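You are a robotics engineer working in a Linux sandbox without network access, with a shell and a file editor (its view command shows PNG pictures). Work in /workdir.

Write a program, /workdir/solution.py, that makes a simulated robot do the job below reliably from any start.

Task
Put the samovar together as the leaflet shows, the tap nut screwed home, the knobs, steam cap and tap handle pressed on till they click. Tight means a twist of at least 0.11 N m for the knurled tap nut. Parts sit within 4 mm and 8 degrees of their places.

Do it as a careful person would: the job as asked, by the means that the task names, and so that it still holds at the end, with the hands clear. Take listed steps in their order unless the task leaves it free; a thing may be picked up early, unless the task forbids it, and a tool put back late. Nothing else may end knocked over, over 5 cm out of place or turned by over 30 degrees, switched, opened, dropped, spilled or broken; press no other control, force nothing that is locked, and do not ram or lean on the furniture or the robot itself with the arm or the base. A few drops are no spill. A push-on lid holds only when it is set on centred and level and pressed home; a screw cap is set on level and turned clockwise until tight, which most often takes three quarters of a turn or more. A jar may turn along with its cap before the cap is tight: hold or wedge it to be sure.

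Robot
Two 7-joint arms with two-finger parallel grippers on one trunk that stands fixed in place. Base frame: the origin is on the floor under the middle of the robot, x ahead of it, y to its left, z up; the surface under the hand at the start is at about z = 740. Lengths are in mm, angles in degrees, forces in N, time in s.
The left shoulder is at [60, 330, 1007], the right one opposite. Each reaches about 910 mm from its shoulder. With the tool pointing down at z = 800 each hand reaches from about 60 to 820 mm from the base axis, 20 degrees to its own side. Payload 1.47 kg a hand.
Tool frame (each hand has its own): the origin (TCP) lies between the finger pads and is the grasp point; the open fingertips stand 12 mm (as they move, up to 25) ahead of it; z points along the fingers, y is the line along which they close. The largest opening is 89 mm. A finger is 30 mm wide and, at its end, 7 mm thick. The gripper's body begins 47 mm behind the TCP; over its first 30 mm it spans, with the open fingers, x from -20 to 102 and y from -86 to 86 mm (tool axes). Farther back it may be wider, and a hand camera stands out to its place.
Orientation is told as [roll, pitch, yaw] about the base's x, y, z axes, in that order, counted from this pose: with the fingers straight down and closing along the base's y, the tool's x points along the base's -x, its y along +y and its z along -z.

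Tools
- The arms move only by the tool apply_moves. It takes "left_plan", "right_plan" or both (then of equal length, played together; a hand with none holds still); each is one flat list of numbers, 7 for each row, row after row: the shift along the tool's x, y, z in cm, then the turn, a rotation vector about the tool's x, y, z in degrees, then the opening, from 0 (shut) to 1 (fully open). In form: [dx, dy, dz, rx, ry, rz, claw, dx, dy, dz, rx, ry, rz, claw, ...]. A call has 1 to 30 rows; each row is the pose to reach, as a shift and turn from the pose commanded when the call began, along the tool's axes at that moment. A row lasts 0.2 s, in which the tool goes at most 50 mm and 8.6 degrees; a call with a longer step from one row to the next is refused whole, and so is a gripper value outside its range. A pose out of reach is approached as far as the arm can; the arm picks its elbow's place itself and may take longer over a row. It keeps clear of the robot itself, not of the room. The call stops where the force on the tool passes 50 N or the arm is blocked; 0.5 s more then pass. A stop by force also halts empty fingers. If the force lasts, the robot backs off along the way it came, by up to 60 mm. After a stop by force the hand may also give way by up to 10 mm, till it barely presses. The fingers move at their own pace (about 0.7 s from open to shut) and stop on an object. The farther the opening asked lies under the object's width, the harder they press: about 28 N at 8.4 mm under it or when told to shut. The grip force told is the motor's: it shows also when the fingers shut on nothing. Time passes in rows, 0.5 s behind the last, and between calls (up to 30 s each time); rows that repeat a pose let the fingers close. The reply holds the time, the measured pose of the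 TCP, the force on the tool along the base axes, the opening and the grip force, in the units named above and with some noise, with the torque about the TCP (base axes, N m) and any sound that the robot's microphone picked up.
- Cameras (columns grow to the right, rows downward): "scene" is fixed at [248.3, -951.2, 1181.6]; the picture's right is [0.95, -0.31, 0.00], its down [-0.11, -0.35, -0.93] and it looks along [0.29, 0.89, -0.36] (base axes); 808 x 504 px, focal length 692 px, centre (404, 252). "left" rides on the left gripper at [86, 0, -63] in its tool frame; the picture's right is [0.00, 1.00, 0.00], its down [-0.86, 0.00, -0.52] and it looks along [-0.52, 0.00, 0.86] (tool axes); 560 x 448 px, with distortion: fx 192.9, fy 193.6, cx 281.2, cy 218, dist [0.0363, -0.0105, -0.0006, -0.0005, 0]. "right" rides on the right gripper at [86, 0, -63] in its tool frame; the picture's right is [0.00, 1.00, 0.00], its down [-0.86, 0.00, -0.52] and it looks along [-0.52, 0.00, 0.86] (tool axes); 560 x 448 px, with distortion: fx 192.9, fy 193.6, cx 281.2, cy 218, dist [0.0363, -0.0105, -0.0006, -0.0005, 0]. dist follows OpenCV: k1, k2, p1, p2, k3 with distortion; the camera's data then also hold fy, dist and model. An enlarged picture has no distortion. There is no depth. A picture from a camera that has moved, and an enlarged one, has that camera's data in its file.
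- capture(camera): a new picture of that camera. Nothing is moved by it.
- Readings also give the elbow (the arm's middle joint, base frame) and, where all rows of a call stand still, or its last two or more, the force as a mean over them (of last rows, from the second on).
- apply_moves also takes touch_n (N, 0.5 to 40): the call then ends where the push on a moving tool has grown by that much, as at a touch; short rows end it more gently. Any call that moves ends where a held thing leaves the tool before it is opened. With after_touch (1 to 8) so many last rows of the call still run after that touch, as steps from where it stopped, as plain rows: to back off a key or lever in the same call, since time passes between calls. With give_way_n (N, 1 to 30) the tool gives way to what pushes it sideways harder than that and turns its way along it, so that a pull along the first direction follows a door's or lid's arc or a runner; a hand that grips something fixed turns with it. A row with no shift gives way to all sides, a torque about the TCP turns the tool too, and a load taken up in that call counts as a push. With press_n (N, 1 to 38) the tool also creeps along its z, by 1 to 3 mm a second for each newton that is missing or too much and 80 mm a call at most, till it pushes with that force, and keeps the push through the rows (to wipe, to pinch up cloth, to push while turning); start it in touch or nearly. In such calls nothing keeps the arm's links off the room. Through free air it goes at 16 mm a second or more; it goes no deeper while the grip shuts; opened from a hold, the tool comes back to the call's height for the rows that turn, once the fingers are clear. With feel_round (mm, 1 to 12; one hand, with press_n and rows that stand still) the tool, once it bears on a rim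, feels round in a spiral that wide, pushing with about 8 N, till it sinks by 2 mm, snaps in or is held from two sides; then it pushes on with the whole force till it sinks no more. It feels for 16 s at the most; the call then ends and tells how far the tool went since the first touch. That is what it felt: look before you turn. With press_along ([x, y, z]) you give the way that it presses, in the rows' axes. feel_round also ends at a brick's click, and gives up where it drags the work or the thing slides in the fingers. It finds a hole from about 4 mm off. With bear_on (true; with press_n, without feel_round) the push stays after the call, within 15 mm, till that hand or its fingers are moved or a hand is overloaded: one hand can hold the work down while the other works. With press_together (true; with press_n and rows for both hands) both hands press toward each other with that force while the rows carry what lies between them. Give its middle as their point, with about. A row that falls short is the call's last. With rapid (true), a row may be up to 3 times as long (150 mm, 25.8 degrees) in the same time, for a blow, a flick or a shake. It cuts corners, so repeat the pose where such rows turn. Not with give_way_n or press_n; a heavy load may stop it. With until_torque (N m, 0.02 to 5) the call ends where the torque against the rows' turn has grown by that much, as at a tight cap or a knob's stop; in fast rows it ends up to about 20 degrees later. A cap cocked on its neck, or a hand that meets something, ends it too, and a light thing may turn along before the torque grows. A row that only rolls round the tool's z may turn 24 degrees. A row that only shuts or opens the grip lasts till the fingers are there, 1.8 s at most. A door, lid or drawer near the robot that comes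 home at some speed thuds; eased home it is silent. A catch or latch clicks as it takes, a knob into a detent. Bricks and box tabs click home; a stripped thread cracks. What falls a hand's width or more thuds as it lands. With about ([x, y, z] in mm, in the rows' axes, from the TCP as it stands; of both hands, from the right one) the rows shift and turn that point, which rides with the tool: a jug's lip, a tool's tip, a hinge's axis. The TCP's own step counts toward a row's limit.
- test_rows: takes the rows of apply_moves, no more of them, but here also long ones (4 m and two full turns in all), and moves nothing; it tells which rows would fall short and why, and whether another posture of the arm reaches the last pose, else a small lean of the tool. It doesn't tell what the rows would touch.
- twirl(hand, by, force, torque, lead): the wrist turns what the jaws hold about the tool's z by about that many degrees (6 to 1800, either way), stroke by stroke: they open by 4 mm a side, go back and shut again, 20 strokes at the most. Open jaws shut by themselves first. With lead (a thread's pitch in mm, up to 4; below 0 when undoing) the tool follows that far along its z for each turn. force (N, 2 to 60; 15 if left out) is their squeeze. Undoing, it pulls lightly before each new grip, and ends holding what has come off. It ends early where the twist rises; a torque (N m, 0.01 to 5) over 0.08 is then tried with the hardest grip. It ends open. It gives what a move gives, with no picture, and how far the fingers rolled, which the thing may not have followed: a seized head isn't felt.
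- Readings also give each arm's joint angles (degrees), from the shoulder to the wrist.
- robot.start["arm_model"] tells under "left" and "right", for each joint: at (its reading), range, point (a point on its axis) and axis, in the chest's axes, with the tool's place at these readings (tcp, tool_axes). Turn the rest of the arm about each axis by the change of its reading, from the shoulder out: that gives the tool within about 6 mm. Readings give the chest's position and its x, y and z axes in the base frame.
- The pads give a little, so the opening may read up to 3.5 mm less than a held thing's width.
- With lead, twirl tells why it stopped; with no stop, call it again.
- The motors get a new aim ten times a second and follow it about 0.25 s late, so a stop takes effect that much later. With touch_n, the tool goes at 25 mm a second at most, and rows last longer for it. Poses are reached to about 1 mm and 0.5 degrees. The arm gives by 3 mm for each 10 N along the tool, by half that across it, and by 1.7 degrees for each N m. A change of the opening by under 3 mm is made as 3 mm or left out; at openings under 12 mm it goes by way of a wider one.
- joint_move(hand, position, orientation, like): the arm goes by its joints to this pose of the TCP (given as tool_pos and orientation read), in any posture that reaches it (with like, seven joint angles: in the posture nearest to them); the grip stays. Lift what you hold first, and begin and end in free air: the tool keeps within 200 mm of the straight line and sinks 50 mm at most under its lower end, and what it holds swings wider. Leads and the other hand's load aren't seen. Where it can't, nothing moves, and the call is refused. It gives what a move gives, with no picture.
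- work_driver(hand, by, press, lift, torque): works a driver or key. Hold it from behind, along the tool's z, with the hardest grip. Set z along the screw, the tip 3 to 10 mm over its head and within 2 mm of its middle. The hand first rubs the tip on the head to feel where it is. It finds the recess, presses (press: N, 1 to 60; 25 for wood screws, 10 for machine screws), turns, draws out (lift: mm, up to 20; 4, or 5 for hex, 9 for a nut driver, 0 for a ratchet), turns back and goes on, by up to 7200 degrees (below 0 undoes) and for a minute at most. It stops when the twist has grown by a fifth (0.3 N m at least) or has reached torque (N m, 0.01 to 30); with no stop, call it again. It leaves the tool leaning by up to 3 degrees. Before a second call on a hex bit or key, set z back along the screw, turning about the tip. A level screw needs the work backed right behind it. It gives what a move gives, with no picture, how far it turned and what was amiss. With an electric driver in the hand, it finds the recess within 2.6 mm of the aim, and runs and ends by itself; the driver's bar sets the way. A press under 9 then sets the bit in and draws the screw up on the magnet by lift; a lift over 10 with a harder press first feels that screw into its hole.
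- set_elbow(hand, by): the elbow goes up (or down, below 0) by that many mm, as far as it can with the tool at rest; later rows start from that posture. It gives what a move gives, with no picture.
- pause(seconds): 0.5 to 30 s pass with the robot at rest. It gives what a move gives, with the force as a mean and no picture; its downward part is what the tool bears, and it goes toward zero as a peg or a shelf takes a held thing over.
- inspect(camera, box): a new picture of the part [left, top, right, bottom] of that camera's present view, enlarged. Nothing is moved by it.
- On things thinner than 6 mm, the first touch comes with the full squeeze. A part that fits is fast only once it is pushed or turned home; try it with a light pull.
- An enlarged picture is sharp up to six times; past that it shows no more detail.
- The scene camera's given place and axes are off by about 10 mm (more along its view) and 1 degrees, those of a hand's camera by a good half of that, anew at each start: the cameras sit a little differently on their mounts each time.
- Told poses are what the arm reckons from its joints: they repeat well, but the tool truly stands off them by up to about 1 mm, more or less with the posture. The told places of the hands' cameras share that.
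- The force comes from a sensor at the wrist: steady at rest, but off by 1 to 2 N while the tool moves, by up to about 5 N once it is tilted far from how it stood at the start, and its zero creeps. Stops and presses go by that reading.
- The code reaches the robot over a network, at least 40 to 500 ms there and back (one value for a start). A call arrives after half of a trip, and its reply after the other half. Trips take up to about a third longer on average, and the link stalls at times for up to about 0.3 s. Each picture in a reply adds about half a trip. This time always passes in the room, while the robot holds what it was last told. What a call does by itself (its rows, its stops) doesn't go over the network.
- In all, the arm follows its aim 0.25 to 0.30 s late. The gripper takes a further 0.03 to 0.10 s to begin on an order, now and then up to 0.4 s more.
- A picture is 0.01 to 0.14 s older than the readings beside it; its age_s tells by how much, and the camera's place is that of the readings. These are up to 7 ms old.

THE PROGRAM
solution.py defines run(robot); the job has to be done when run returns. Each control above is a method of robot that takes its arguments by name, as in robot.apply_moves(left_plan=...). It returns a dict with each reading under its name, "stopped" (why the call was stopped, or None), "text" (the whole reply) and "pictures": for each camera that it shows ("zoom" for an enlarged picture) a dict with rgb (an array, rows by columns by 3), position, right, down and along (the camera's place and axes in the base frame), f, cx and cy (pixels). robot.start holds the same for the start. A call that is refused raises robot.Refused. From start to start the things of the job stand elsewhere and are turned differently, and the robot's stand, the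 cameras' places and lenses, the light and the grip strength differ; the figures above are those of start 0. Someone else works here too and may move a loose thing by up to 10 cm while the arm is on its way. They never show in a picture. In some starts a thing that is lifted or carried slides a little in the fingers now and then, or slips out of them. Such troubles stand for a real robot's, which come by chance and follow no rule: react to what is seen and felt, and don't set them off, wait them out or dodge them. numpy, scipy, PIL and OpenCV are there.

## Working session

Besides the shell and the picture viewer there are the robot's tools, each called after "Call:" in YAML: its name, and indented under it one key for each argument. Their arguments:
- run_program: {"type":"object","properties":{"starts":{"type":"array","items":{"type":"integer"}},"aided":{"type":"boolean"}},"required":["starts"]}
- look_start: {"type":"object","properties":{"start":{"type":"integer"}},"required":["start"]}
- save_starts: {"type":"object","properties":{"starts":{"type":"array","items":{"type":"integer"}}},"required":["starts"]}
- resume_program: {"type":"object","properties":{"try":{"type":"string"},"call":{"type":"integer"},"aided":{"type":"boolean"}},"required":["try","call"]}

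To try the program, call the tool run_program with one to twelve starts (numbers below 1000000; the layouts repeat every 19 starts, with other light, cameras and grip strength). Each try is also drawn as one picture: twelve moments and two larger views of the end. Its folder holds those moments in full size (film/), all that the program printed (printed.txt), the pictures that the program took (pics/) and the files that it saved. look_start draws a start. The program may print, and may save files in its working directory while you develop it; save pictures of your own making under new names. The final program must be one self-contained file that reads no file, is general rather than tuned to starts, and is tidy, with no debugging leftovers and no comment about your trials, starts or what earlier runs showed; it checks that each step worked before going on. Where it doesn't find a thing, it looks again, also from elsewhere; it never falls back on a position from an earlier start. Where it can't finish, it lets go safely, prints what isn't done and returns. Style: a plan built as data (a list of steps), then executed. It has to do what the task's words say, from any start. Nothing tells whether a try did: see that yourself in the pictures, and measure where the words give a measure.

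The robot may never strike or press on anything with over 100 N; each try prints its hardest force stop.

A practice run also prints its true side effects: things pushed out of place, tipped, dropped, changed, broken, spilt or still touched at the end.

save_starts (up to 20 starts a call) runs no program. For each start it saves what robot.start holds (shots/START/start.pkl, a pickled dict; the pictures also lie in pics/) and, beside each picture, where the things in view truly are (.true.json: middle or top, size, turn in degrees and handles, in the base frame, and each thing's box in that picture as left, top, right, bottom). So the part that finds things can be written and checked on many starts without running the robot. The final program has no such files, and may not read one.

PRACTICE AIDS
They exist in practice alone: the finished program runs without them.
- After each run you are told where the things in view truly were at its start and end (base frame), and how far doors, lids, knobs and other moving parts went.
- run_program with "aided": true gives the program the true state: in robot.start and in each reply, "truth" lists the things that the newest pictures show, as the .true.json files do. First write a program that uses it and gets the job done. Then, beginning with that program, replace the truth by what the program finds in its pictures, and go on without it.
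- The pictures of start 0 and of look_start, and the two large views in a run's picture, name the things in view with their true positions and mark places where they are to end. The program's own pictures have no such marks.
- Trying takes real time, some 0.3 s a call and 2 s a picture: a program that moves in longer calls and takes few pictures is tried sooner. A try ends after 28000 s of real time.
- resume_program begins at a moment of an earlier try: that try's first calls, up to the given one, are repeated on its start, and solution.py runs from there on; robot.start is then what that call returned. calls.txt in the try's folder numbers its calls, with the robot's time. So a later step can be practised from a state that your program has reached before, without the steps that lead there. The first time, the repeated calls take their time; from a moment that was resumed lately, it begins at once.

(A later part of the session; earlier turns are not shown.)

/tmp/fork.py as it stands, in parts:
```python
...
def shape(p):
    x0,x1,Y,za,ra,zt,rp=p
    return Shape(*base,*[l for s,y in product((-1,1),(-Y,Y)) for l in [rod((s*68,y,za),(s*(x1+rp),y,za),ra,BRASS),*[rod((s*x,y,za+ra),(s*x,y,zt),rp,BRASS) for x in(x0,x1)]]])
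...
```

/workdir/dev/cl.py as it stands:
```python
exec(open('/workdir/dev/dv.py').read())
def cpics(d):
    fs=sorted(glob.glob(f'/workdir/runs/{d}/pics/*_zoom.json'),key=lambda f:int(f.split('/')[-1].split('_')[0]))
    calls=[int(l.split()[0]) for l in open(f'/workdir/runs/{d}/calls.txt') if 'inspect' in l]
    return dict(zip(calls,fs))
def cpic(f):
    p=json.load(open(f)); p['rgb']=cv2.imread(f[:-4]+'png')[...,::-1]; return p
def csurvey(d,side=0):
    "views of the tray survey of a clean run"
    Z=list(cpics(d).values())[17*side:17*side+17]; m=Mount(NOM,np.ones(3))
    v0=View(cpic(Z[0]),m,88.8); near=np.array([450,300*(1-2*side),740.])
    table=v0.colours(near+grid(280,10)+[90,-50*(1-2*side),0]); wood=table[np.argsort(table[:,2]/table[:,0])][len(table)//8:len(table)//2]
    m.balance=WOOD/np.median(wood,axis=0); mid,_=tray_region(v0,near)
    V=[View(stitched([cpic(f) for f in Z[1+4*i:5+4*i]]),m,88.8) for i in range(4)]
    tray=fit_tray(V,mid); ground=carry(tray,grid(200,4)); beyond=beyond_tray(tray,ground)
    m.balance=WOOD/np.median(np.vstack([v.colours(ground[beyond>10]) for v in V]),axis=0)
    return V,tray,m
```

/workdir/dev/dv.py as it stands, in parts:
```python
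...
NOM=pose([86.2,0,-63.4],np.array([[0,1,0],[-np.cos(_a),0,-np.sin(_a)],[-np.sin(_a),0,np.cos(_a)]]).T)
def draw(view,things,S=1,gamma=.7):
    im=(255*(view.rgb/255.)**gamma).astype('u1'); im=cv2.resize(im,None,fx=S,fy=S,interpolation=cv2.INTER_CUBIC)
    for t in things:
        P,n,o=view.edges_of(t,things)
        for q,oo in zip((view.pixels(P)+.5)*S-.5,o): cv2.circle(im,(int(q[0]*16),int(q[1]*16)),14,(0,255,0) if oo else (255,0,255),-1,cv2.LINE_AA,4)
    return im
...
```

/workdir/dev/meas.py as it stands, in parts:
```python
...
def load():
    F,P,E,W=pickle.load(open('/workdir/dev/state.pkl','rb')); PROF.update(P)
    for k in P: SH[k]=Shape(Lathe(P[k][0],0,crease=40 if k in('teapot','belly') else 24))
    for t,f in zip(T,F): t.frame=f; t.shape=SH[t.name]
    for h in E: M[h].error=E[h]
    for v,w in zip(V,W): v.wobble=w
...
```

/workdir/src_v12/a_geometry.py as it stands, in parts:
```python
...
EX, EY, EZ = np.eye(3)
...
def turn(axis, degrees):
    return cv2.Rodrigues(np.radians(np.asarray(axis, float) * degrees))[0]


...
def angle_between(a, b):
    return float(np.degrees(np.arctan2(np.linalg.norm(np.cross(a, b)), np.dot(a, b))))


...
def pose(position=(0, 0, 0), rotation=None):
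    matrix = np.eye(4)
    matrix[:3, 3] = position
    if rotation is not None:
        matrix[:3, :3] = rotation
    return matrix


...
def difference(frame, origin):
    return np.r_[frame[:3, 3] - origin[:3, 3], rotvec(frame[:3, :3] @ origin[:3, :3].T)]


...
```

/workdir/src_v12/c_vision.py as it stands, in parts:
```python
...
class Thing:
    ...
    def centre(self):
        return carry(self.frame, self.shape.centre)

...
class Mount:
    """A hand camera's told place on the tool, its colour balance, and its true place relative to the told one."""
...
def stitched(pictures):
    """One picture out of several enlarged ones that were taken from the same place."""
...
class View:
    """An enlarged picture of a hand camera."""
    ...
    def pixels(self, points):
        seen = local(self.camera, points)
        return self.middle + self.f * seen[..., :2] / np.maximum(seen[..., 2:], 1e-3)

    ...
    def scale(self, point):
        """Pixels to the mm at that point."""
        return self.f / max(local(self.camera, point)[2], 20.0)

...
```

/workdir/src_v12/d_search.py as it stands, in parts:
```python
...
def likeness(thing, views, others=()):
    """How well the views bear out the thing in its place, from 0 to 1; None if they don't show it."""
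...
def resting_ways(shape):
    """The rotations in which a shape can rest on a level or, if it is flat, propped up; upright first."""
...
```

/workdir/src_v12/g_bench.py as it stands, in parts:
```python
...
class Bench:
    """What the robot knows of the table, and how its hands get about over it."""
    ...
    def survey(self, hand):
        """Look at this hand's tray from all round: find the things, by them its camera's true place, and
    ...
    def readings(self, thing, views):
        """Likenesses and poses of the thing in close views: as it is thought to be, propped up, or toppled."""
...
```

View /workdir/v/a.jpg

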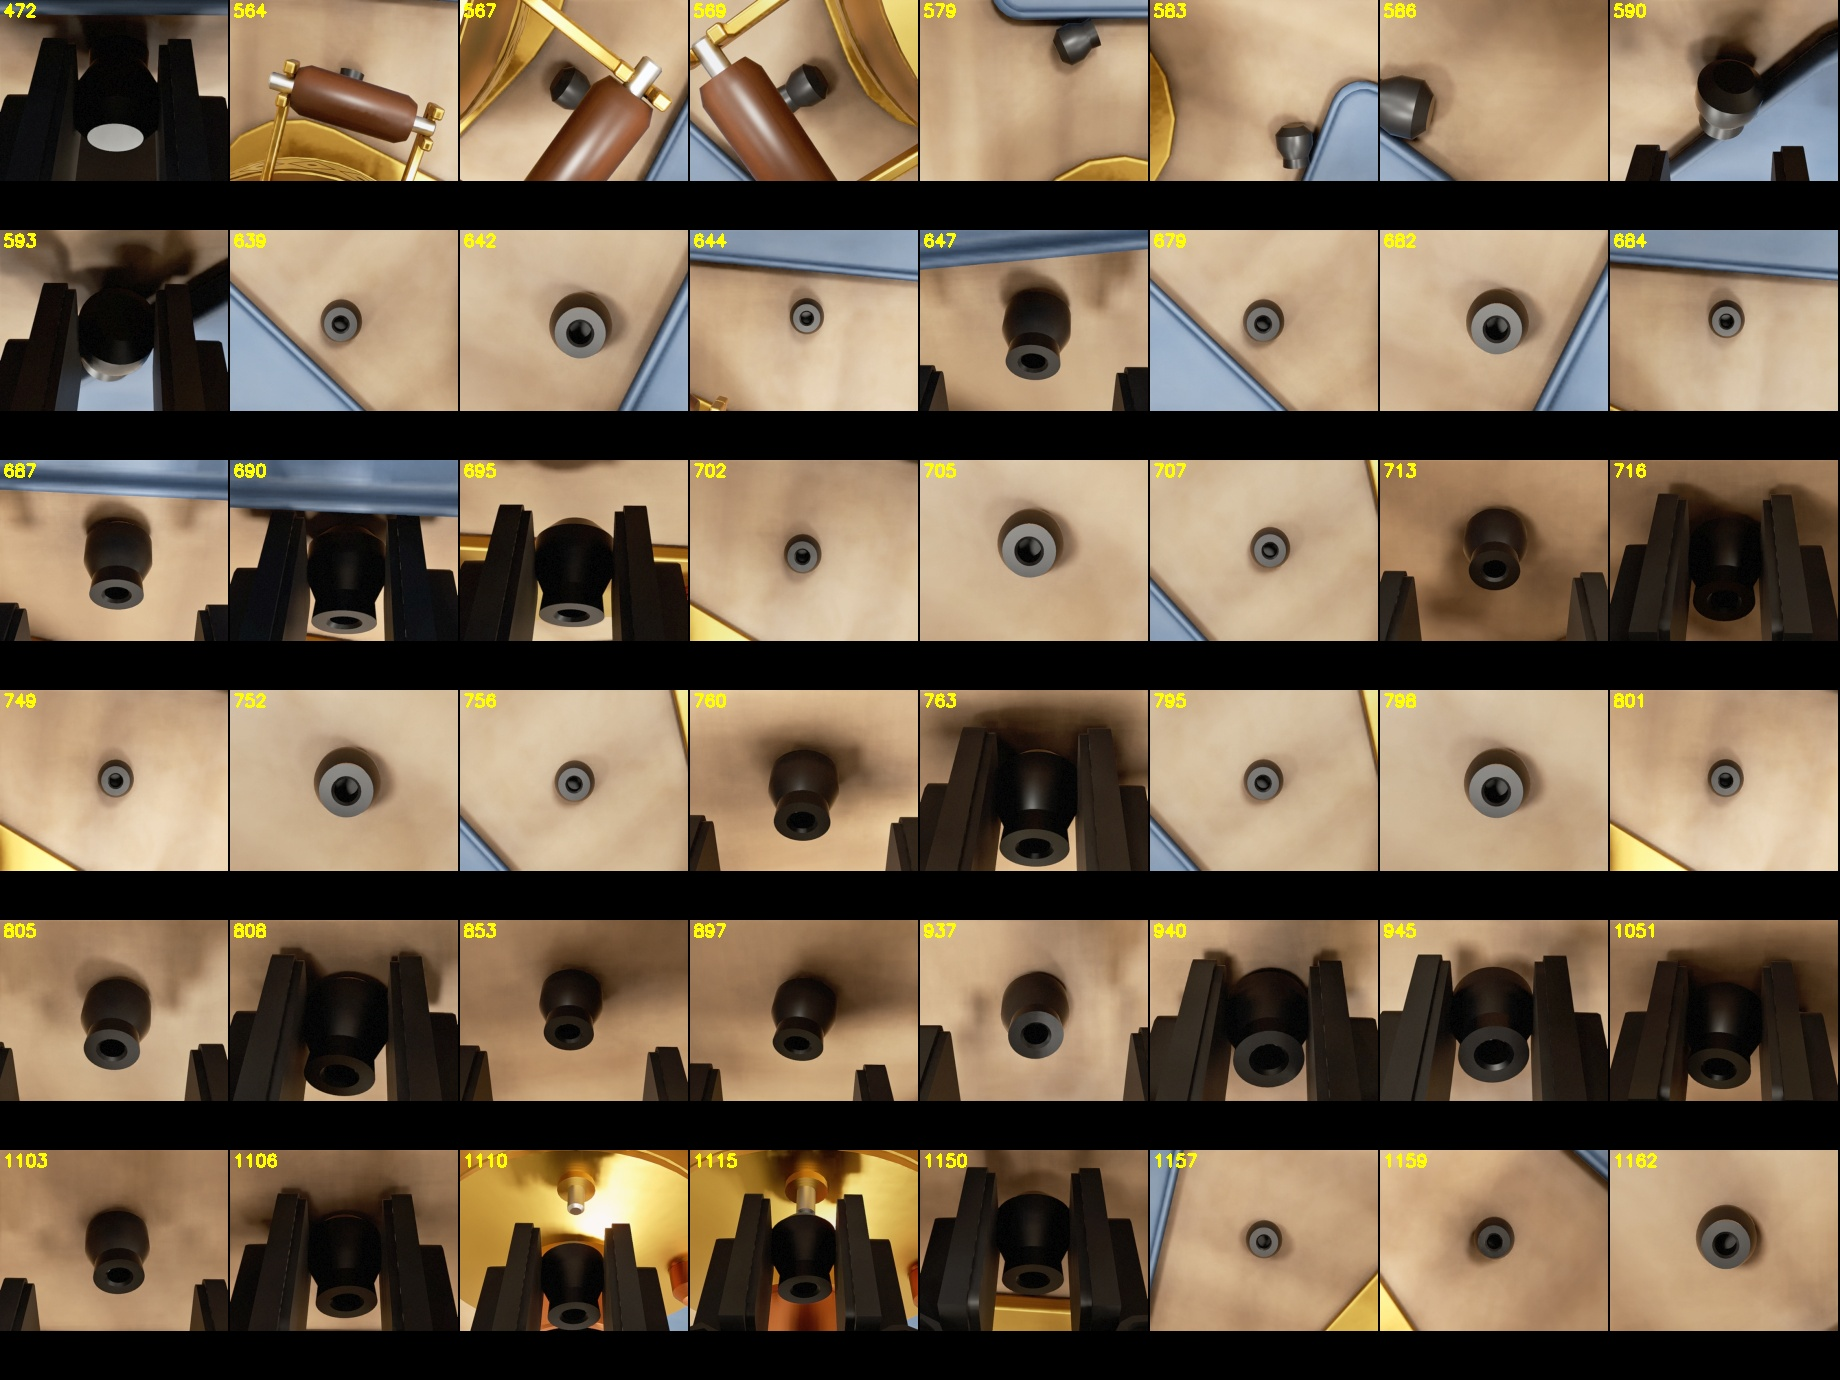

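```bash
cd /workdir; cat src/d_search.py; cat src/c_vision.py
```

```text
# ---------------------------------------------------------------- finding things

TRAY_SIZE, TRAY_CORNER, TRAY_EDGE_Z, TRAY_RIM_Z = np.array([300.8, 280.8]), 14.0, 3.0, 8.0
ON_A_LEVEL = [4.0, 4.0, 0.7, 0.3, 0.3, 8.0]
LYING = [4.0, 4.0, 0.4, 1.0, 1.0, 8.0]
ANY_WAY = [4.0, 4.0, 3.0, 8.0, 8.0, 8.0]
PROPPED = (11, 22, 33)


def blueness(view):
    """About 0.2 for the trays' blue, 0 for the pale floor and -0.2 for the table's wood and what is burnt out."""
    red, _, blue = cv2.split(view.balanced(1.2))
    lean = (blue - red) / (blue + red + 20) + np.interp(red, (0, 50, 150, 220), (0, 0.09, 0.09, 0.03))
    return np.where(view.burnt, -0.2, lean)


def tray_region(view, near):
    """The middle of the tray-sized blue patch near a point, and its outline in pixels."""
    mask = cv2.morphologyEx((blueness(view) > 0.08).astype(np.uint8), cv2.MORPH_OPEN, np.ones((5, 5)))
    patches = []
    for outline in cv2.findContours(mask, cv2.RETR_EXTERNAL, cv2.CHAIN_APPROX_SIMPLE)[0]:
        ground = view.on_level(outline[:, 0], TABLE_Z + TRAY_FLOOR)[:, :2].astype(np.float32)
        middle, sides, _ = cv2.minAreaRect(ground)
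        distance = np.linalg.norm(np.subtract(middle, near[:2]))
        if cv2.contourArea(ground) > 0.2 * TRAY_SIZE.prod() and max(sides) < 1.5 * TRAY_SIZE[0] and distance < 320:
            patches.append((distance + 2 * np.abs(sides - TRAY_SIZE).sum(), np.array(middle), outline))
    return min(patches, key=lambda patch: patch[0], default=(np.inf, None, None))[1:]


def tray_border(view, near):
    """Pixels where the tray's blue meets the table's wood."""
    _, outline = tray_region(view, near)
    if outline is None:
        return np.zeros((0, 2))
    blue = blueness(view)
    band = cv2.polylines(np.zeros(blue.shape, np.uint8), [cv2.convexHull(outline)], True, 1, 21)
    wood = np.percentile(blue[band > 0], 20)
    cool = (blue > 0.4 * wood).astype(np.uint8)
    border = cool - cv2.erode(cool, cv2.getStructuringElement(cv2.MORPH_CROSS, (3, 3)))
    for beside, size in ((blue > 0.08, 13), (blue < 0.65 * wood, 9)):
        border &= cv2.dilate(beside.astype(np.uint8), np.ones((size, size)))
    return np.argwhere(border & band)[::5, ::-1]


def beyond_tray(tray, points):
    """How far the points lie outside the tray's outline; negative inside."""
    out = np.abs(local(tray, points)[..., :2]) - TRAY_SIZE / 2 + TRAY_CORNER
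    return np.linalg.norm(np.maximum(out, 0), axis=-1) + np.minimum(out.max(-1), 0) - TRAY_CORNER


def fit_tray(views, middle):
    """Fit the tray's place and, with it, how the camera of these views sits on its mount."""
    mount, borders = views[0].mount, [tray_border(view, middle) for view in views]

    def misses(x):
        mount.error = nudged(pose(), x[:6])
        ground = np.vstack([view.on_level(b, TABLE_Z + TRAY_EDGE_Z) for view, b in zip(views, borders)])
        return np.r_[beyond_tray(pose([*x[6:8], TABLE_Z], turn(EZ, x[8])), ground), x[:3] / 8, x[3:6]]

    fits = []
    for yaw in (0, 30, 60, 90, 120, 150):
        fits.append(least_squares(misses, np.r_[np.zeros(6), middle, yaw], loss="cauchy", f_scale=6, max_nfev=25))
    best = min(fits, key=lambda result: result.cost)
    for scale in (2.0, 0.7):
        best = least_squares(misses, best.x, loss="cauchy", f_scale=scale)
    on_outline = np.abs(misses(best.x)) < 2.0
    yaw = (best.x[8] + 90) % 180 - 90
    return pose([*best.x[6:8], TABLE_Z], turn(EZ, yaw)) if on_outline.sum() > 200 else None


def likeness(thing, views, others=()):
    """How well the views bear out the thing in its place, from 0 to 1; None if they don't show it."""
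    edges, weights, colours = [], [], []
    for view in views:
        points, normals, outline = view.edges_of(thing, others)
        if len(points) > 12:
            edges.append(view.edge_support(points, normals, max(1.1, 0.35 * view.scale(thing.centre))))
            weights.append(np.where(outline, 1.0, 0.4) * np.where(view.burnt_at(points), 0.3, 1.0))
            every = slice(None, None, 1 + len(thing.shape.skin) // 300)
            skin = carry(thing.frame, thing.shape.skin[every])
            seen = view.sees(skin, [thing, *others])
            colours.append(view.colour_distance(skin[seen], thing.shape.colours[every][seen]) < 1.5)
    if not edges:
        return None
    colours = np.concatenate(colours)
    tint = min(1.0, 0.6 + colours.sum() / max(len(colours), 1))
    return tint * float(np.average(np.concatenate(edges), weights=np.concatenate(weights)))


def shift_scores(thing, views, shifts, step, others=()):
    """The summed support of the thing's edges for each shift of it, and the most that it could be."""
    total, count = np.zeros(len(shifts)), 8.0
    for view in views:
        points, normals, outline = view.edges_of(thing, others, spacing=7.0)
        every = slice(None, None, 1 + len(points) // 150)
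        weights = np.where(outline[every], 1.0, 0.4) * every.step
        slack = max(1.2, 0.6 * step * view.scale(thing.centre))
        total += view.edge_support(points[every] + shifts[:, None], normals[every], slack) @ weights
        count += weights.sum()
    return total, count


def grid(half, step, axes=(EX, EY)):
    line = step * np.arange(-round(half / step), round(half / step) + 1)
    return np.array(list(product(line, repeat=len(axes)))) @ np.array(axes)


def yaws(half, step, axis=EZ):
    return [turn(axis, angle) for angle in grid(half, step, [1.0])]


def settle(thing, views, spread, others=(), half=4.0, axes=(EX, EY), turns=(np.eye(3),), pivot=None):
    """Search round the thing's supposed pose, fit it there and tell its likeness."""
    step = max(0.7, half / 10)
    shifts, tried = grid(half, step, axes), []
    for rotation in turns:
        frame = turned(thing.frame, thing.centre if pivot is None else pivot[:3, 3], rotation)
        support, most = shift_scores(thing.at(frame), views, shifts, step, others)
        far = np.linalg.norm(shifts, axis=1) / half + min(1.0, np.linalg.norm(rotvec(rotation)) / 4)
        evidence = support - (0.25 + 0.01 * far) * most
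        tried.append((evidence.max(), shifted(frame, shifts[evidence.argmax()])))
    thing.frame = max(tried, key=lambda item: item[0])[1]
    fit([thing], views, spread, others, pivot=pivot)
    return likeness(thing, views, others) or 0.0


def resting_ways(shape):
    """The rotations in which a shape can rest on a level or, if it is flat, propped up; upright first."""
    side = np.c_[shape.cloud[:, 1], shape.cloud[:, 2]]
    hull = cv2.approxPolyDP(cv2.convexHull(side.astype(np.float32)), 0.3, True)[:, 0].astype(float)
    weight = shape.skin.mean(0)[1:]
    ways = list(PROPPED) if shape.height < shape.radius / 2 else []
    for a, b in zip(hull, np.roll(hull, -1, axis=0)):
        length, along = np.linalg.norm(b - a), (weight - a) @ unit(b - a)
        down = unit(a + along * unit(b - a) - weight)
        if -1.5 < along < length + 1.5 and down[0] < 0.02 and length > min(6.0, shape.radius / 2.5):
            ways.append(np.degrees(np.arctan2(abs(down[0]), -down[1])))
    return [turn(EX, tilt) for tilt in sorted(set(np.round(ways)))]


def search(thing, views, tilts, middle, half, floor, others):
    """Where round a point the views show this kind of thing best: (likeness, frame), best first.

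    What is round about the thing is looked for first, and then how it is spun about its axis.
    """
    shape, step, cell = thing.shape, np.clip(thing.shape.radius / 8, 2.0, 5.0), 80.0
    coaxial = [lathe for lathe in shape.lathes if lathe.frame[2, 2] > 0.99 and np.linalg.norm(lathe.frame[:2, 3]) < 8]
    round_shape = Shape(*coaxial) if len(coaxial) < len(shape.lathes) else shape
    guesses, bulky = [], [other for other in others if other.name == "body"]
    for tilt, corner in product(tilts, grid(half, cell) + [*middle[:2], 0]):
        standing = abs(tilt[2, 2]) > 0.99
        sought = shape if thing.name == "tap handle" and not standing else round_shape
        centres = corner + grid(cell / 2, step)
        centres[:, 2] = floor(centres) - ((shape.cloud - shape.centre) @ tilt[2]).min()
        votes, shown = np.zeros((2, len(centres)))
        for view in views:
            if view.sees(centres[len(centres) // 2][None], ())[0]:
                held = view.holds(view.pixels(centres))
                shown += held
                votes += held & (view.colour_distance(centres, shape.colours[0])
                                 < min(0.7 * shape.radius, 25 if standing or shape.radius > 60 else 8)
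                                 * view.scale(centres[0]))
        centres = centres[(votes > 0.6 * shown) & (shown >= min(2, len(views)))]
        for other in others:
            centres = centres[~inside(other, centres)]
        centres = centres[np.sum([view.sees(centres, bulky) for view in views], axis=0) >= min(2, len(views))]
        for yaw in (0,) if standing else range(0, 360, 15):
            if len(centres):
                frame = pose(centres.mean(0), turn(EZ, yaw) @ tilt) @ pose(-shape.centre)
                shifts = centres - centres.mean(0)
                support, most = shift_scores(Thing(thing.name, sought, frame), views, shifts, step)
                guess = Thing(thing.name, sought, shifted(frame, shifts[support.argmax()]))
                guesses.append((support.max() / most, guess))
    found, visited = [], []
    for _, guess in sorted(guesses, key=lambda item: -item[0]):
        if len(visited) < 6 and sum(np.linalg.norm(guess.centre - seen) < 15 for seen in visited) < 2:
            visited.append(guess.centre)
            standing = abs(guess.frame[2, 2]) > 0.99
            spread = ON_A_LEVEL if standing else LYING if guess.shape is shape else ANY_WAY
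            score = settle(guess, views, spread, others, half=step * 0.7, turns=yaws(0 if standing else 8, 4))
            if guess.shape is not shape:
                guess.shape = shape
                spins = yaws(180 * (len(visited) < 3), 200 / shape.radius, guess.frame[:3, 2])
                score = settle(guess, views, spread, others, half=1.4, turns=spins)
            found.append((score * exposed(guess, views, others), guess.frame))
    return sorted(found, key=lambda item: -item[0])


def inside(thing, points):
    """Whether the points lie within the thing's main lathe, its hollows included."""
    own, (radius, height) = local(thing.frame, points), thing.shape.lathes[0].start.T
    widest = np.where(height < own[:, 2:] + 10, radius, 0).max(axis=1, initial=0)
    return (np.hypot(own[:, 0], own[:, 1]) < widest + 2) & (own[:, 2] > -3) & (own[:, 2] < thing.shape.height + 5)


def exposed(thing, views, others):
    """Whether the other things leave enough of the thing in view to judge by."""
    seen, most = (sum(len(view.edges_of(thing, before)[0]) for view in views) for before in (others, ()))
    return seen > 0.45 * most


def shows_through(thing, views, others):
    """How well the views bear out those edges of other things that the thing would hide, from 0 to 1."""
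    support = [np.zeros(10)]
    for view, other in product(views, others):
        if np.linalg.norm(other.centre - thing.centre) < other.shape.radius + thing.shape.radius:
            points, normals, _ = view.edges_of(other, others)
            hidden = ~view.sees(points, [thing])
            support.append(view.edge_support(points[hidden], normals[hidden], max(1.1, 0.5 * view.scale(thing.centre))))
    return float(np.concatenate(support).mean())


# ---------------------------------------------------------------- seeing

BINS, BURNT = 8, 240
WOOD = np.array([195.0, 152.0, 113.0])


@dataclass(eq=False)
class Thing:
    name: str
    shape: Shape
    frame: np.ndarray = None
    seated: bool = False
    astray: bool = False
    sunk: float = 0.0

    @property
    def centre(self):
        return carry(self.frame, self.shape.centre)

    @property
    def lean(self):
        return angle_between(self.frame[:3, 2], EZ)

    @property
    def cloud(self):
        return carry(self.frame, self.shape.cloud)

    def at(self, frame):
        return Thing(self.name, self.shape, frame)


def as_one(first, *more):
    """Several things as a single one, in the frame of the first."""
    lathes = [lathe.moved(inverse(first.frame) @ thing.frame) for thing in more for lathe in thing.shape.lathes]
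    return Thing(first.name, Shape(*first.shape.lathes, *lathes) if more else first.shape, first.frame, first.seated)


def told_camera(picture):
    u, _, v = np.linalg.svd(np.transpose([picture["right"], picture["down"], picture["along"]]))
    return pose(picture["position"], u @ v)


@dataclass(eq=False)
class Mount:
    """A hand camera's told place on the tool, its colour balance, and its true place relative to the told one."""
    told: np.ndarray
    balance: np.ndarray
    error: np.ndarray = field(default_factory=pose)

    def balance_by(self, wood):
        """Take the balance from colours of the table; a channel that is burnt out there follows the others."""
        tone = np.median(wood, axis=0)
        self.balance = np.where(tone > BURNT, (WOOD / tone).min(), WOOD / tone)


def stitched(pictures):
    """One picture out of several enlarged ones that were taken from the same place."""
    f = float(np.mean([picture["f"] for picture in pictures]))
    spans = np.array([(np.array([(0, 0), p["rgb"].shape[1::-1]]) - [p["cx"], p["cy"]]) * f / p["f"]
                      for p in pictures])
    low = spans[:, 0].min(0) + 8
    size = tuple((spans[:, 1].max(0) - 8 - low).astype(int))
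    total = weight = 1e-9
    for picture, span in zip(pictures, spans):
        scale = f / picture["f"]
        warp = np.c_[np.eye(2) * scale, span[0] - low + (scale - 1) / 2]
        share = np.outer(*[np.bartlett(n) + 1e-3 for n in picture["rgb"].shape[:2]]).astype(np.float32)
        rgb, share = (cv2.warpAffine(image, warp, size, flags=cv2.INTER_CUBIC, borderMode=cv2.BORDER_REPLICATE)
                      for image in (np.ascontiguousarray(picture["rgb"]), share))
        total, weight = total + rgb * share[..., None] ** 2, weight + share[..., None] ** 2
    return {**pictures[-1], "rgb": np.rint(total / weight), "f": f, "cx": -low[0], "cy": -low[1]}


class View:
    """An enlarged picture of a hand camera."""

    def __init__(self, picture, mount, opening):
        self.rgb = np.ascontiguousarray(picture["rgb"], np.uint8)
        self.size = np.array(self.rgb.shape[1::-1])
        self.f = float(picture["f"])
        self.middle = np.array([picture["cx"], picture["cy"]]) - 0.5
        self.told, self.mount, self.opening = told_camera(picture), mount, opening
        self.wobble = np.zeros(6)
        self.tones = cv2.GaussianBlur(5 * (self.rgb + np.float32(10)) ** 0.7, (0, 0), 0.9)
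        self.burnt = cv2.blur(self.rgb, (3, 3)).min(2) > BURNT
        self._edge_distances = self._colours = None

    @property
    def tool(self):
        return self.told @ inverse(self.mount.told)

    @property
    def camera(self):
        return nudged(self.told @ self.mount.error, self.wobble)

    @property
    def eye(self):
        return self.camera[:3, 3]

    def pixels(self, points):
        seen = local(self.camera, points)
        return self.middle + self.f * seen[..., :2] / np.maximum(seen[..., 2:], 1e-3)

    def rays(self, pixels):
        flat = (np.asarray(pixels, float) - self.middle) / self.f
        return np.concatenate([flat, np.ones_like(flat[..., :1])], -1) @ self.camera[:3, :3].T

    def on_level(self, pixels, height):
        rays, eye = self.rays(pixels), self.eye
        return eye + rays * (height - eye[2]) / np.minimum(rays[..., 2:], -1e-3)

    def holds(self, pixels, border=3):
        return ((pixels >= border) & (pixels < self.size - 1 - border)).all(-1)

    def scale(self, point):
        """Pixels to the mm at that point."""
        return self.f / max(local(self.camera, point)[2], 20.0)

    def behind_hand(self, points):
        eye = local(self.tool, self.eye)
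        rays = (local(self.tool, points) - eye)[:, None, None] + 1e-9
        crossings = (hand_boxes(self.opening)[:12] + [[-1.5], [1.5]] - eye) / rays
        enter, leave = crossings.min(2).max(2), crossings.max(2).min(2)
        return ((enter < leave) & (enter < 1) & (leave > 0)).any(1)

    def sees(self, points, things):
        """Whether each point is in the picture, hidden neither by the hand nor by the things."""
        clear, eye = self.holds(self.pixels(points)), self.eye
        clear[clear] = ~self.behind_hand(points[clear])
        rays = unit(points - eye)
        for thing in things:
            near = clear & (np.linalg.norm(np.cross(thing.centre - eye, rays), axis=1) < thing.shape.radius)
            if near.any():
                clear[near] = ~thing.shape.hides(local(thing.frame, eye), local(thing.frame, points[near]))
        return clear

    def edges_of(self, thing, others=(), spacing=6.0):
        """The thing's visible edge points, and the edges' normals in the picture."""
        spacing = np.clip(spacing / self.scale(thing.centre), thing.shape.radius / 60, thing.shape.radius / 6)
        points, tangents, outline = thing.shape.edges(local(thing.frame, self.eye), spacing)
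        points, tangents = carry(thing.frame, points), tangents @ thing.frame[:3, :3].T
        clear = self.sees(points, [thing] + [other for other in others if other is not thing])
        along = unit(self.pixels(points[clear] + 0.1 * tangents[clear]) - self.pixels(points[clear]))
        return points[clear], along[:, ::-1] * [1, -1], outline[clear]

    def sample(self, image, pixels):
        return cv2.remap(image, pixels.astype(np.float32), None, cv2.INTER_LINEAR,
                         borderMode=cv2.BORDER_REPLICATE)

    def colours(self, points):
        """The colours of those points that are in view."""
        return self.sample(self.rgb, self.pixels(points)[None])[0][self.sees(points, ())] + 0.5

    def balanced(self, blur):
        """The picture as in the usual light; red and green that are burnt out on the table are made up from blue."""
        raw = cv2.GaussianBlur(self.rgb.astype(np.float32), (0, 0), blur)
        rgb = raw * self.mount.balance
        washed = (raw > BURNT) & (rgb[..., 2:] < 1.3 * WOOD[2]) & ~self.burnt[..., None]
        return np.where(washed, np.maximum(rgb, rgb[..., 2:] * WOOD / WOOD[2]), rgb).astype(np.float32)

    def burnt_at(self, points):
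        """Whether the picture is plain white all round each point."""
        around = self.pixels(points)[:, None] + [(-2, -2), (-2, 2), (2, -2), (2, 2)]
        return self.sample(self.burnt.view(np.uint8), around).all(1)

    def steps_across(self, pixels, normals, reach):
        """The three strongest steps in tone along each normal: their offsets and their weights."""
        offsets = np.arange(-reach - 2, reach + 3)
        line = pixels[:, None] + offsets[:, None] * normals[:, None]
        aside = (normals[:, ::-1] * [1, -1])[:, None]
        tones = sum(self.sample(self.tones, line + k * aside) for k in (-1.5, 0, 1.5)) / 3
        slope = np.linalg.norm(tones[:, 2:] - tones[:, :-2], axis=2) / 2
        before, here, after = slope[:, :-2], slope[:, 1:-1], slope[:, 2:]
        peaks = np.where((here >= before) & (here > after) & (here > 1.2), here, 0)
        fine = offsets[2:-2] + 0.5 * (after - before) / np.maximum(2 * here - before - after, 1e-6)
        best = np.argsort(-peaks, axis=1)[:, :3]
        strength = np.take_along_axis(peaks, best, 1)
        return (np.where(strength > 0, np.take_along_axis(fine, best, 1), 1e4),
                strength ** 2 / (strength ** 2 + 4.0 ** 2))

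    @property
    def edge_distances(self):
        """For each direction, the distance to the nearest edge that runs so, in quarter pixels."""
        if self._edge_distances is None:
            tones = cv2.GaussianBlur(self.tones, (0, 0), 0.7)
            dx, dy = (cv2.Sobel(tones, cv2.CV_32F, k, 1 - k) for k in (1, 0))
            channel = np.argmax(dx * dx + dy * dy, axis=2)[..., None]
            dx, dy = (np.take_along_axis(d, channel, 2)[..., 0] for d in (dx, dy))
            low = max(9.0, 2.0 * np.percentile(np.hypot(dx, dy), 40))
            edges = cv2.Canny((4 * dx).astype(np.int16), (4 * dy).astype(np.int16),
                              4 * low, 8 * low, L2gradient=True) > 0
            direction = np.arctan2(dy, dx) / np.pi * BINS
            maps = []
            for k in range(BINS):
                alike = edges & (np.abs((direction - k + BINS / 2) % BINS - BINS / 2) < 1.0)
                distance = cv2.distanceTransform((~alike).astype(np.uint8), cv2.DIST_L2, 3)
                maps.append(np.minimum(distance, 63).astype(np.float32) * 4)
            self._edge_distances = np.array(maps).astype(np.uint8)
        return self._edge_distances

    def colour_distance(self, points, colour):
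        """How many pixels each point lies from a patch of that colour."""
        if self._colours is None:
            hue, saturation, value = cv2.split(cv2.cvtColor(self.balanced(1.0), cv2.COLOR_RGB2HSV))
            hue, chroma = wrapped(hue), saturation * value
            glare = self.burnt | (value > 0.9 * np.percentile(value, 99.9)) & (saturation < 0.25)
            masks = {BRASS: glare | (hue < 85) & (chroma > 12) & (((hue > 36) & (saturation > 0.25))
                                                                  | ((hue > 12) & (saturation > 0.68))),
                     COPPER: (hue > -25) & (chroma > 10) & (((hue < 21) & (saturation > 0.2))
                                                            | ((hue < 30) & (saturation > 0.55))),
                     BLACK: (value < 120) & (chroma < 14 + 0.15 * value),
                     PALE: self.burnt | (value > 50) & (saturation < 0.25)}
            self._colours = np.array([
                np.minimum(cv2.distanceTransform(1 - cv2.medianBlur(masks[k].astype(np.uint8), 3),
                                                 cv2.DIST_L2, 3), 255) for k in sorted(masks)], np.uint8)
        pixels = np.rint(np.clip(self.pixels(points), 0, self.size - 1)).astype(int)
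        return self._colours[colour, pixels[:, 1], pixels[:, 0]]

    def edge_support(self, points, normals, slack):
        """How well each edge point lies on an edge of the picture, from 0 to 1."""
        pixels = np.rint(np.clip(self.pixels(points), 0, self.size - 1)).astype(int)
        direction = np.rint(np.arctan2(normals[:, 1], normals[:, 0]) / np.pi * BINS).astype(int) % BINS
        falloff = np.exp(-0.5 * (np.arange(256, dtype=np.float32) / 4 / slack) ** 2)
        return falloff[self.edge_distances[direction, pixels[..., 1], pixels[..., 0]]]


def edge_rows(view, points, normals, pivot):
    """How far the edge points move across their edges, in pixels, per mm and degree of the thing."""
    camera = view.camera
    seen = local(camera, points)
    pull = np.c_[normals, -(normals * seen[:, :2]).sum(1) / seen[:, 2]] * view.f / seen[:, 2:]
    pull = pull @ camera[:3, :3].T
    return np.c_[pull, np.radians(np.cross(points - pivot, pull))]


def fit(things, views, spread, others=(), reaches=(2.0, 1.2, 0.7, 0.4), mount=None, pivot=None):
    """Move the things until their edges lie on those in the views.

    spread tells how far they may be from where they are now, along and about the pivot's axes.
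    With a mount, that camera's true place is fitted along with them.
    """
    pivots = [pose(thing.centre) if pivot is None else pivot for thing in things]
    expected = [inverse(about) @ thing.frame for about, thing in zip(pivots, things)]
    moves = np.zeros((len(things), 6))
    slack = np.concatenate([*[spread] * len(things), *[[0.3] * 3 + [0.04] * 3 if mount else [1e-3] * 6] * len(views),
                            [8.0] * 3 + [0.8] * 3 if mount else [1e-3] * 6])
    for reach in reaches:
        matches = []
        for (i, thing), (j, view) in product(enumerate(things), enumerate(views)):
            points, normals, _ = view.edges_of(thing, others)
            if len(points) > 8:
                scale, pixels = view.scale(thing.centre), view.pixels(points)
                span = int(np.clip(reach * scale, 2, 40))
                offsets, weights = view.steps_across(pixels, normals, span)
                worth = min(1.0, 40 / len(points)) / (0.2 + (0.2 * scale) ** 2 + (span / 8) ** 2)
                matches.append((i, j, local(thing.frame, points), normals, span,
                                (pixels * normals).sum(1)[:, None] + offsets, worth * weights))
        for _ in range(5):
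            normal = np.diag(slack ** -2.0)
            drift = np.concatenate([*moves, *[view.wobble * bool(mount) for view in views],
                                    difference(mount.error, pose()) if mount else np.zeros(6)])
            push = -drift / slack ** 2
            for i, j, own, normals, span, found, weights in matches:
                view, points = views[j], carry(things[i].frame, own)
                misses = found - (view.pixels(points) * normals).sum(1)[:, None]
                trust = weights / (1 + (misses / (0.5 + span / 3)) ** 2) ** 2
                miss = np.take_along_axis(misses, trust.argmax(1)[:, None], 1)[:, 0]
                by_thing = edge_rows(view, points, normals, carry(pivots[i], moves[i, :3]))
                by_camera = -edge_rows(view, points, normals, view.eye)
                rows = np.c_[by_thing @ np.kron(np.eye(2), pivots[i][:3, :3]), by_camera,
                             by_camera @ np.kron(np.eye(2), view.told[:3, :3])]
                where = (6 * np.array([[i], [len(things) + j], [len(things) + len(views)]]) + range(6)).ravel()
                weighted = rows.T * trust.max(1)
                normal[np.ix_(where, where)] += weighted @ rows
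                push[where] += weighted @ miss
            steps = np.linalg.solve(normal, push).reshape(-1, 6)
            moves += steps[:len(things)]
            for thing, about, move, frame in zip(things, pivots, moves, expected):
                thing.frame = about @ nudged(pose(), move) @ frame
            if mount:
                for view, step in zip(views, steps[len(things):]):
                    view.wobble = view.wobble + step
                mount.error = nudged(mount.error, steps[-1])
```

```bash
cd /workdir; export OMP_NUM_THREADS=1; cat > t.py <<'E'
exec(open('/workdir/dev/cl.py').read())
d='037_start254'; P=f'/workdir/runs/{d}/pics/'
import os
if not os.path.exists('/tmp/m254.pk'):
    M={}
    for side in (0,1):
        V,tray,m=csurvey(d,side); M[side]=(tray,m.error,m.balance)
    pickle.dump(M,open('/tmp/m254.pk','wb'))
M=pickle.load(open('/tmp/m254.pk','rb'))
class R: Refused=ValueError; start=pickle.load(open('/workdir/shots/7/start.pkl','rb'))
b=Bench(R); b.trays=[M[0][0],M[1][0]]
m=Mount(NOM,M[1][2],M[1][1]); print(difference(m.error,pose()))
knob=next(t for t in b.things if t.name=='knob')
print([round(angle_between(t[2],EZ)) for t in resting_ways(knob.shape)])
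def V(*ids,w=88.8): return [View(cpic(P+f'{k}_zoom.json'),m,w) for k in ids]
if __name__=='__main__':
  for ids,at in (((639,642,644),(455,-157)),((679,682,684),(455,-157)),((702,705,707),(412,-129)),((749,752,756),(412,-129)),((795,798,801),(412,-129))):
    views=V(*ids)
    for tilt in (0,180):
        knob.frame=pose((*at,751),turn(EX,tilt))@pose(-knob.shape.centre)
        r=list(b.readings(knob,views))
        print(ids,tilt,[(round(s,2),round(knob.at(f).lean),round(knob.at(f).centre[2],1)) for s,f in sorted(r,key=lambda x:-x[0])[:7]],knob.at(max(r,key=lambda x:x[0])[1]).centre,flush=True)
E
time python3 t.py
```

```text
[ 3.16 -5.09 10.87  0.09  0.77 -0.23]
[0, 75, 90, 135, 180]
(639, 642, 644) 0 [(0.65, 180, np.float64(750.8)), (0.57, 15, np.float64(748.8)), (0.55, 15, np.float64(748.9)), (0.47, 8, np.float64(754.4)), (0.43, 0, np.float64(751.1)), (0.36, 8, np.float64(755.1)), (0.36, 135, np.float64(751.8))] [ 449.98 -159.67  750.83]
(639, 642, 644) 180 [(0.65, 180, np.float64(750.8)), (0.64, 178, np.float64(749.7)), (0.64, 178, np.float64(749.6)), (0.64, 178, np.float64(749.6)), (0.64, 178, np.float64(749.8)), (0.64, 178, np.float64(750.3)), (0.62, 178, np.float64(751.9))] [ 449.98 -159.67  750.83]
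(679, 682, 684) 0 [(0.6, 180, np.float64(750.8)), (0.54, 15, np.float64(748.8)), (0.54, 15, np.float64(748.7)), (0.51, 13, np.float64(750.5)), (0.44, 0, np.float64(751.1)), (0.44, 11, np.float64(753.9)), (np.float64(0.35), 90, np.float64(750.0))] [ 450.18 -159.63  750.81]
(679, 682, 684) 180 [(0.61, 178, np.float64(750.8)), (0.6, 180, np.float64(750.8)), (0.6, 178, np.float64(750.4)), (0.6, 178, np.float64(750.5)), (0.6, 178, np.float64(750.4)), (0.6, 178, np.float64(750.6)), (0.59, 180, np.float64(752.2))] [ 450.31 -159.53  750.77]
(702, 705, 707) 0 [(0.62, 180, np.float64(750.8)), (0.57, 16, np.float64(748.6)), (0.56, 16, np.float64(749.3)), (0.49, 8, np.float64(753.2)), (0.47, 0, np.float64(750.9)), (0.46, 7, np.float64(754.2)), (0.35, 135, np.float64(751.9))] [ 414.41 -126.26  750.81]
(702, 705, 707) 180 [(0.64, 178, np.float64(750.5)), (0.64, 179, np.float64(750.4)), (0.64, 179, np.float64(750.3)), (0.64, 179, np.float64(750.4)), (0.63, 178, np.float64(750.7)), (0.62, 180, np.float64(750.8)), (0.61, 178, np.float64(751.9))] [ 414.54 -126.05  750.48]
(749, 752, 756) 0 [(0.59, 15, np.float64(748.9)), (0.59, 15, np.float64(748.8)), (0.57, 180, np.float64(750.6)), (0.49, 0, np.float64(751.0)), (0.48, 4, np.float64(754.3)), (0.47, 6, np.float64(753.9)), (0.35, 7, np.float64(756.0))] [ 414.93 -126.79  748.86]
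(749, 752, 756) 180 [(0.63, 178, np.float64(748.4)), (0.63, 178, np.float64(747.5)), (0.61, 178, np.float64(749.6)), (0.61, 178, np.float64(749.2)), (0.57, 180, np.float64(750.6)), (0.49, 0, np.float64(751.0)), (0.37, 173, np.float64(758.8))] [ 414.84 -126.4   748.43]
(795, 798, 801) 0 [(0.59, 180, np.float64(750.5)), (0.56, 16, np.float64(748.8)), (0.55, 16, np.float64(749.0)), (0.52, 0, np.float64(751.0)), (0.51, 15, np.float64(753.2)), (0.5, 16, np.float64(754.0)), (0.5, 13, np.float64(754.4))] [ 414.32 -125.96  750.52]
(795, 798, 801) 180 [(0.61, 178, np.float64(753.2)), (0.61, 178, np.float64(750.6)), (0.6, 178, np.float64(750.3)), (0.6, 178, np.float64(750.4)), (0.59, 180, np.float64(750.5)), (0.52, 0, np.float64(751.0)), (0.41, 172, np.float64(757.5))] [ 414.96 -125.51  753.17]
real	0m49.127s
user	0m47.915s
sys	0m0.475s
```

```bash
cd /workdir; export OMP_NUM_THREADS=1; cat src/e_hand.py | sed -n 1,204p | grep -n -A14 -E "def (picture|look_at|look_round|viewpoint|follow_load)"; cat > dev/csurv.py <<'E'
exec(open('/workdir/dev/cl.py').read())
import os
def cbench(d):
    class R: Refused=ValueError; start=pickle.load(open('/workdir/shots/7/start.pkl','rb'))
    b=Bench(R); f=f'/tmp/{d}.pk'
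    if not os.path.exists(f):
        Z=iter(cpics(d).values()); b.visit=lambda *a,**k:None
        for h in b.hands:
            h.picture=lambda box:cpic(next(Z)); h.mount.told=NOM
            h.look_round=lambda h=h:View(stitched([cpic(next(Z)) for _ in range(4)]),h.mount,88.8)
            b.survey(h)
        pickle.dump((b.trays,[(h.mount.error,h.mount.balance) for h in b.hands],[t.frame for t in b.things]),open(f,'wb'))
    b.trays,ms,fr=pickle.load(open(f,'rb'))
    for h,(e,bal) in zip(b.hands,ms): h.mount=Mount(NOM,bal,e)
    return b,fr
if __name__=='__main__':
    b,fr=cbench(sys.argv[1]); print([difference(h.mount.error,pose()) for h in b.hands]); print([(t.name,None if f is None else t.at(f).centre) for t,f in zip(b.things,fr)])
E
time python3 dev/csurv.py 037_start254
```

```text
91:    def follow_load(self):
92-        if self.held:
93-            self.held.frame = self.tool @ self.hold
94-            if self.width < min(self.gap / 2, 5.0):
95-                lost, self.held = self.held, None
96-                lost.astray = True
97-                raise Trouble(f"the {lost.name} slipped out of the fingers")
98-
99-    def rows(self, tools):
100-        back = inverse(self.tool)
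101-        return [float(value) for tool in tools for value in (
102-            *(back @ tool)[:3, 3] / 10, *rotvec((back @ tool)[:3, :3]), self.opening / FULL_OPENING)]
103-
104-    def play(self, tools, **options):
105-        return self.note(self.robot.apply_moves(**{f"{self.side}_plan": self.rows(tools)}, **options))
--
176:    def picture(self, box):
177-        return self.robot.inspect(camera=self.side, box=[int(round(v)) for v in box])["pictures"]["zoom"]
178-
179:    def look_round(self):
180-        """The camera's whole view ahead of the fingers, twice enlarged."""
181-        boxes = [(x, y, x + 288, y + 230) for x, y in product((0, 272), (0, 120))]
182-        return View(stitched([self.picture(box) for box in boxes]), self.mount, self.width)
183-
184:    def look_at(self, points, margin=8.0):
185-        """An enlarged view that holds the points."""
186-        seen = local(self.tool @ self.mount.told @ self.mount.error, points)
187-        seen[:, 2] = np.maximum(seen[:, 2], 30)
188-        size = np.array(self.lens["rgb"].shape[1::-1])
189-        pixels = np.clip([self.lens["cx"], self.lens["cy"]] + self.lens["f"] * seen[:, :2] / seen[:, 2:], 0, size)
190-        extent = np.ptp(pixels, axis=0) + 2 * margin * self.lens["f"] / seen[:, 2].mean()
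191-        half = size / 2 * np.clip((extent / size).max(), 1 / 6, 1)
192-        middle = np.clip((pixels.min(0) + pixels.max(0)) / 2, half, size - half)
193-        return View(self.picture([*(middle - half), *(middle + half)]), self.mount, self.width)
194-
195:    def viewpoint(self, point, distance, wrist, pitch=10.0, aside=0.0):
196-        """The pose from which the camera looks down on a point, with the wrist about at that angle."""
197-        rotation = turn(EZ, heading(point - self.shoulder) + 180 - wrist) @ turn(EY, pitch) @ FINGERS_DOWN
198-        eye = point - rotation @ (distance * unit(np.array([-0.35, 0, 1])) + aside * EY)
199-        best = pose(eye - rotation @ self.mount.told[:3, 3], rotation)
200-        inward = unit((self.shoulder - point) * [1, 1, 0])
201-        pull = min(range(-200, 400, 20), key=lambda pull: self.strain(shifted(best, pull * inward)) + abs(pull) / 25)
202-        return shifted(best, pull * inward)
203-
204-
[array([ 2.19, -2.91, -5.56, -0.08, -0.11, -0.39]), array([ 4.06, -2.61,  6.45,  0.24,  0.68, -0.46])]
[('body', None), ('teapot', array([573.64, 340.28, 779.  ])), ('fire tube', array([574.89, 211.02, 814.  ])), ('lid', array([426.09, 341.91, 759.  ])), ('crown', array([383.25, 198.07, 765.  ])), ('basket', array([ 556.03, -235.42,  782.  ])), ('strainer', array([ 555.74, -320.32,  766.5 ])), ('drip bowl', array([ 478.35, -416.  ,  757.5 ])), ('grip', array([ 466.46, -354.78,  752.9 ])), ('grip', array([ 366.18, -229.63,  752.9 ])), ('teapot lid', array([ 574.73, -414.62,  759.  ])), ('tap cone', array([ 501.86, -277.15,  767.  ])), ('tap handle', array([ 354.61, -436.29,  751.07])), ('tap nut', array([ 343.5, -385.3,  750. ])), ('knob', array([ 405.46, -389.64,  755.  ])), ('knob', array([ 286.8 , -382.04,  751.  ])), ('steam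 cap', array([ 350.81, -322.45,  751.  ]))]
real	1m33.217s
user	1m31.648s
sys	0m0.483s
```

```bash
cd /workdir; export OMP_NUM_THREADS=1; cat > t.py <<'E'
exec(open('/workdir/dev/csurv.py').read().split("if __name__")[0])
d='037_start254'; P=f'/workdir/runs/{d}/pics/'
b,fr=cbench(d); knob=next(t for t in b.things if t.name=='knob')
def V(*ids,w=88.8,side=1): return [View(cpic(P+f'{k}_zoom.json'),b.hands[side].mount,w) for k in ids]
if __name__=='__main__':
  ims=[]
  for ids,at,more in (((639,642,644),(455,-157),647),((679,682,684),(455,-157),687),((702,705,707),(412,-129),713),((749,752,756),(412,-129),760),((795,798,801),(412,-129),805),((840,843,846),(412,-129),853)):
    views=V(*ids)
    for tilt in (0,180):
        knob.frame=pose((*at,751),turn(EX,tilt))@pose(-knob.shape.centre)
        r=list(b.readings(knob,views))
        print(ids,tilt,[(round(float(s),2),round(knob.at(f).lean),round(float(knob.at(f).centre[2]),1)) for s,f in sorted(r,key=lambda x:-x[0])[:7]],knob.at(max(r,key=lambda x:x[0])[1]).centre,flush=True)
    k=knob.at(max(r,key=lambda x:x[0])[1]); vs=views+V(more)
    print('  more',likeness(k,vs[3:]))
    for v in vs:
        im=draw(v,[k],2); c=(v.pixels(k.centre)*2).astype(int); h=int(v.scale(k.centre)*2*17)
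        im=cv2.copyMakeBorder(im,400,400,400,400,0)[c[1]+400-h:c[1]+400+h,c[0]+400-h:c[0]+400+h]; ims.append(cv2.resize(im,(300,300),interpolation=cv2.INTER_AREA))
  cv2.imwrite('v/a.jpg',np.vstack([np.hstack(ims[i*6:i*6+6]) for i in range(4)])[...,::-1])
E
time python3 t.py; grep -n -A8 "^def draw" dev/dv.py
```

```text
(639, 642, 644) 0 [(0.72, 7, 748.1), (0.71, 9, 747.9), (0.6, 15, 754.2), (0.59, 14, 752.8), (0.59, 13, 752.5), (0.57, 0, 750.6), (0.56, 180, 751.7)] [ 450.14 -160.51  748.07]
(639, 642, 644) 180 [(0.57, 0, 750.6), (0.56, 180, 751.7), (0.53, 177, 756.4), (0.52, 177, 756.3), (0.52, 177, 756.4), (0.52, 177, 756.9), (0.52, 177, 756.4)] [ 450.06 -159.76  750.56]
  more 0.28115359609010937
(679, 682, 684) 0 [(0.59, 0, 750.3), (0.59, 180, 751.8), (0.58, 13, 752.7), (0.58, 13, 752.7), (0.58, 13, 752.7), (0.58, 13, 752.8), (0.42, 9, 755.3)] [ 450.29 -159.83  750.33]
(679, 682, 684) 180 [(0.59, 0, 750.3), (0.59, 180, 751.8), (0.52, 177, 756.0), (0.52, 177, 756.0), (0.52, 178, 755.4), (0.52, 177, 755.8), (0.51, 177, 756.0)] [ 450.29 -159.83  750.33]
  more 0.20195896451157977
(702, 705, 707) 0 [(0.59, 13, 753.4), (0.59, 14, 753.4), (0.59, 13, 753.3), (0.59, 13, 753.2), (0.58, 180, 752.0), (0.58, 0, 750.4), (0.44, 17, 755.6)] [ 414.5  -126.19  753.44]
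(702, 705, 707) 180 [(0.58, 180, 752.0), (0.58, 0, 750.4), (0.53, 178, 755.9), (0.53, 178, 755.9), (0.52, 177, 755.5), (0.52, 177, 755.3), (0.52, 177, 755.5)] [ 414.5  -126.14  751.97]
  more 0.13127580177251988
(749, 752, 756) 0 [(0.64, 12, 752.7), (0.63, 11, 752.8), (0.62, 11, 752.4), (0.61, 180, 751.8), (0.6, 11, 752.8), (0.59, 0, 750.2), (0.57, 17, 755.0)] [ 414.66 -126.74  752.7 ]
(749, 752, 756) 180 [(0.61, 180, 751.8), (0.59, 0, 750.2), (0.54, 178, 755.4), (0.54, 178, 755.4), (0.54, 178, 755.4), (0.54, 178, 755.4), (0.54, 178, 755.4)] [ 415.   -126.65  751.78]
  more 0.6503053690347488
(795, 798, 801) 0 [(0.74, 4, 747.0), (0.71, 4, 748.5), (0.62, 11, 752.2), (0.62, 180, 751.7), (0.62, 11, 752.4), (0.61, 0, 750.2), (0.59, 17, 755.4)] [ 414.29 -126.47  746.99]
(795, 798, 801) 180 [(0.62, 180, 751.7), (0.61, 0, 750.2), (0.53, 178, 755.0), (0.53, 178, 755.6), (0.53, 178, 754.8), (0.53, 178, 755.0), (0.53, 178, 754.3)] [ 414.31 -126.06  751.73]
  more 0.6038900505885204
(840, 843, 846) 0 [(0.65, 0, 749.7), (0.63, 14, 750.1), (0.63, 14, 750.9), (0.62, 180, 751.8), (0.62, 10, 752.9), (0.61, 9, 751.5), (0.61, 17, 754.3)] [ 415.56 -125.82  749.72]
(840, 843, 846) 180 [(0.65, 0, 749.7), (0.62, 180, 751.8), (0.54, 178, 755.0), (0.54, 178, 755.0), (0.54, 177, 754.9), (0.53, 178, 755.4), (0.53, 178, 755.4)] [ 415.56 -125.82  749.72]
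  more 0.18806887208852072
6:def draw(view,things,S=1,gamma=.7):
7-    im=(255*(view.rgb/255.)**gamma).astype('u1'); im=cv2.resize(im,None,fx=S,fy=S,interpolation=cv2.INTER_CUBIC)
8-    for t in things:
9-        P,n,o=view.edges_of(t,things)
10-        for q,oo in zip((view.pixels(P)+.5)*S-.5,o): cv2.circle(im,(int(q[0]*16),int(q[1]*16)),14,(0,255,0) if oo else (255,0,255),-1,cv2.LINE_AA,4)
11-    return im
12-def sheet(ims,cols,out='/workdir/v/a.jpg',w=None):
13-    if w: ims=[cv2.resize(i,(w,int(i.shape[0]*w/i.shape[1])),interpolation=cv2.INTER_AREA) for i in ims]
14-    H=max(i.shape[0] for i in ims); W=max(i.shape[1] for i in ims)
real	0m54.637s
user	0m53.395s
sys	0m0.193s
```

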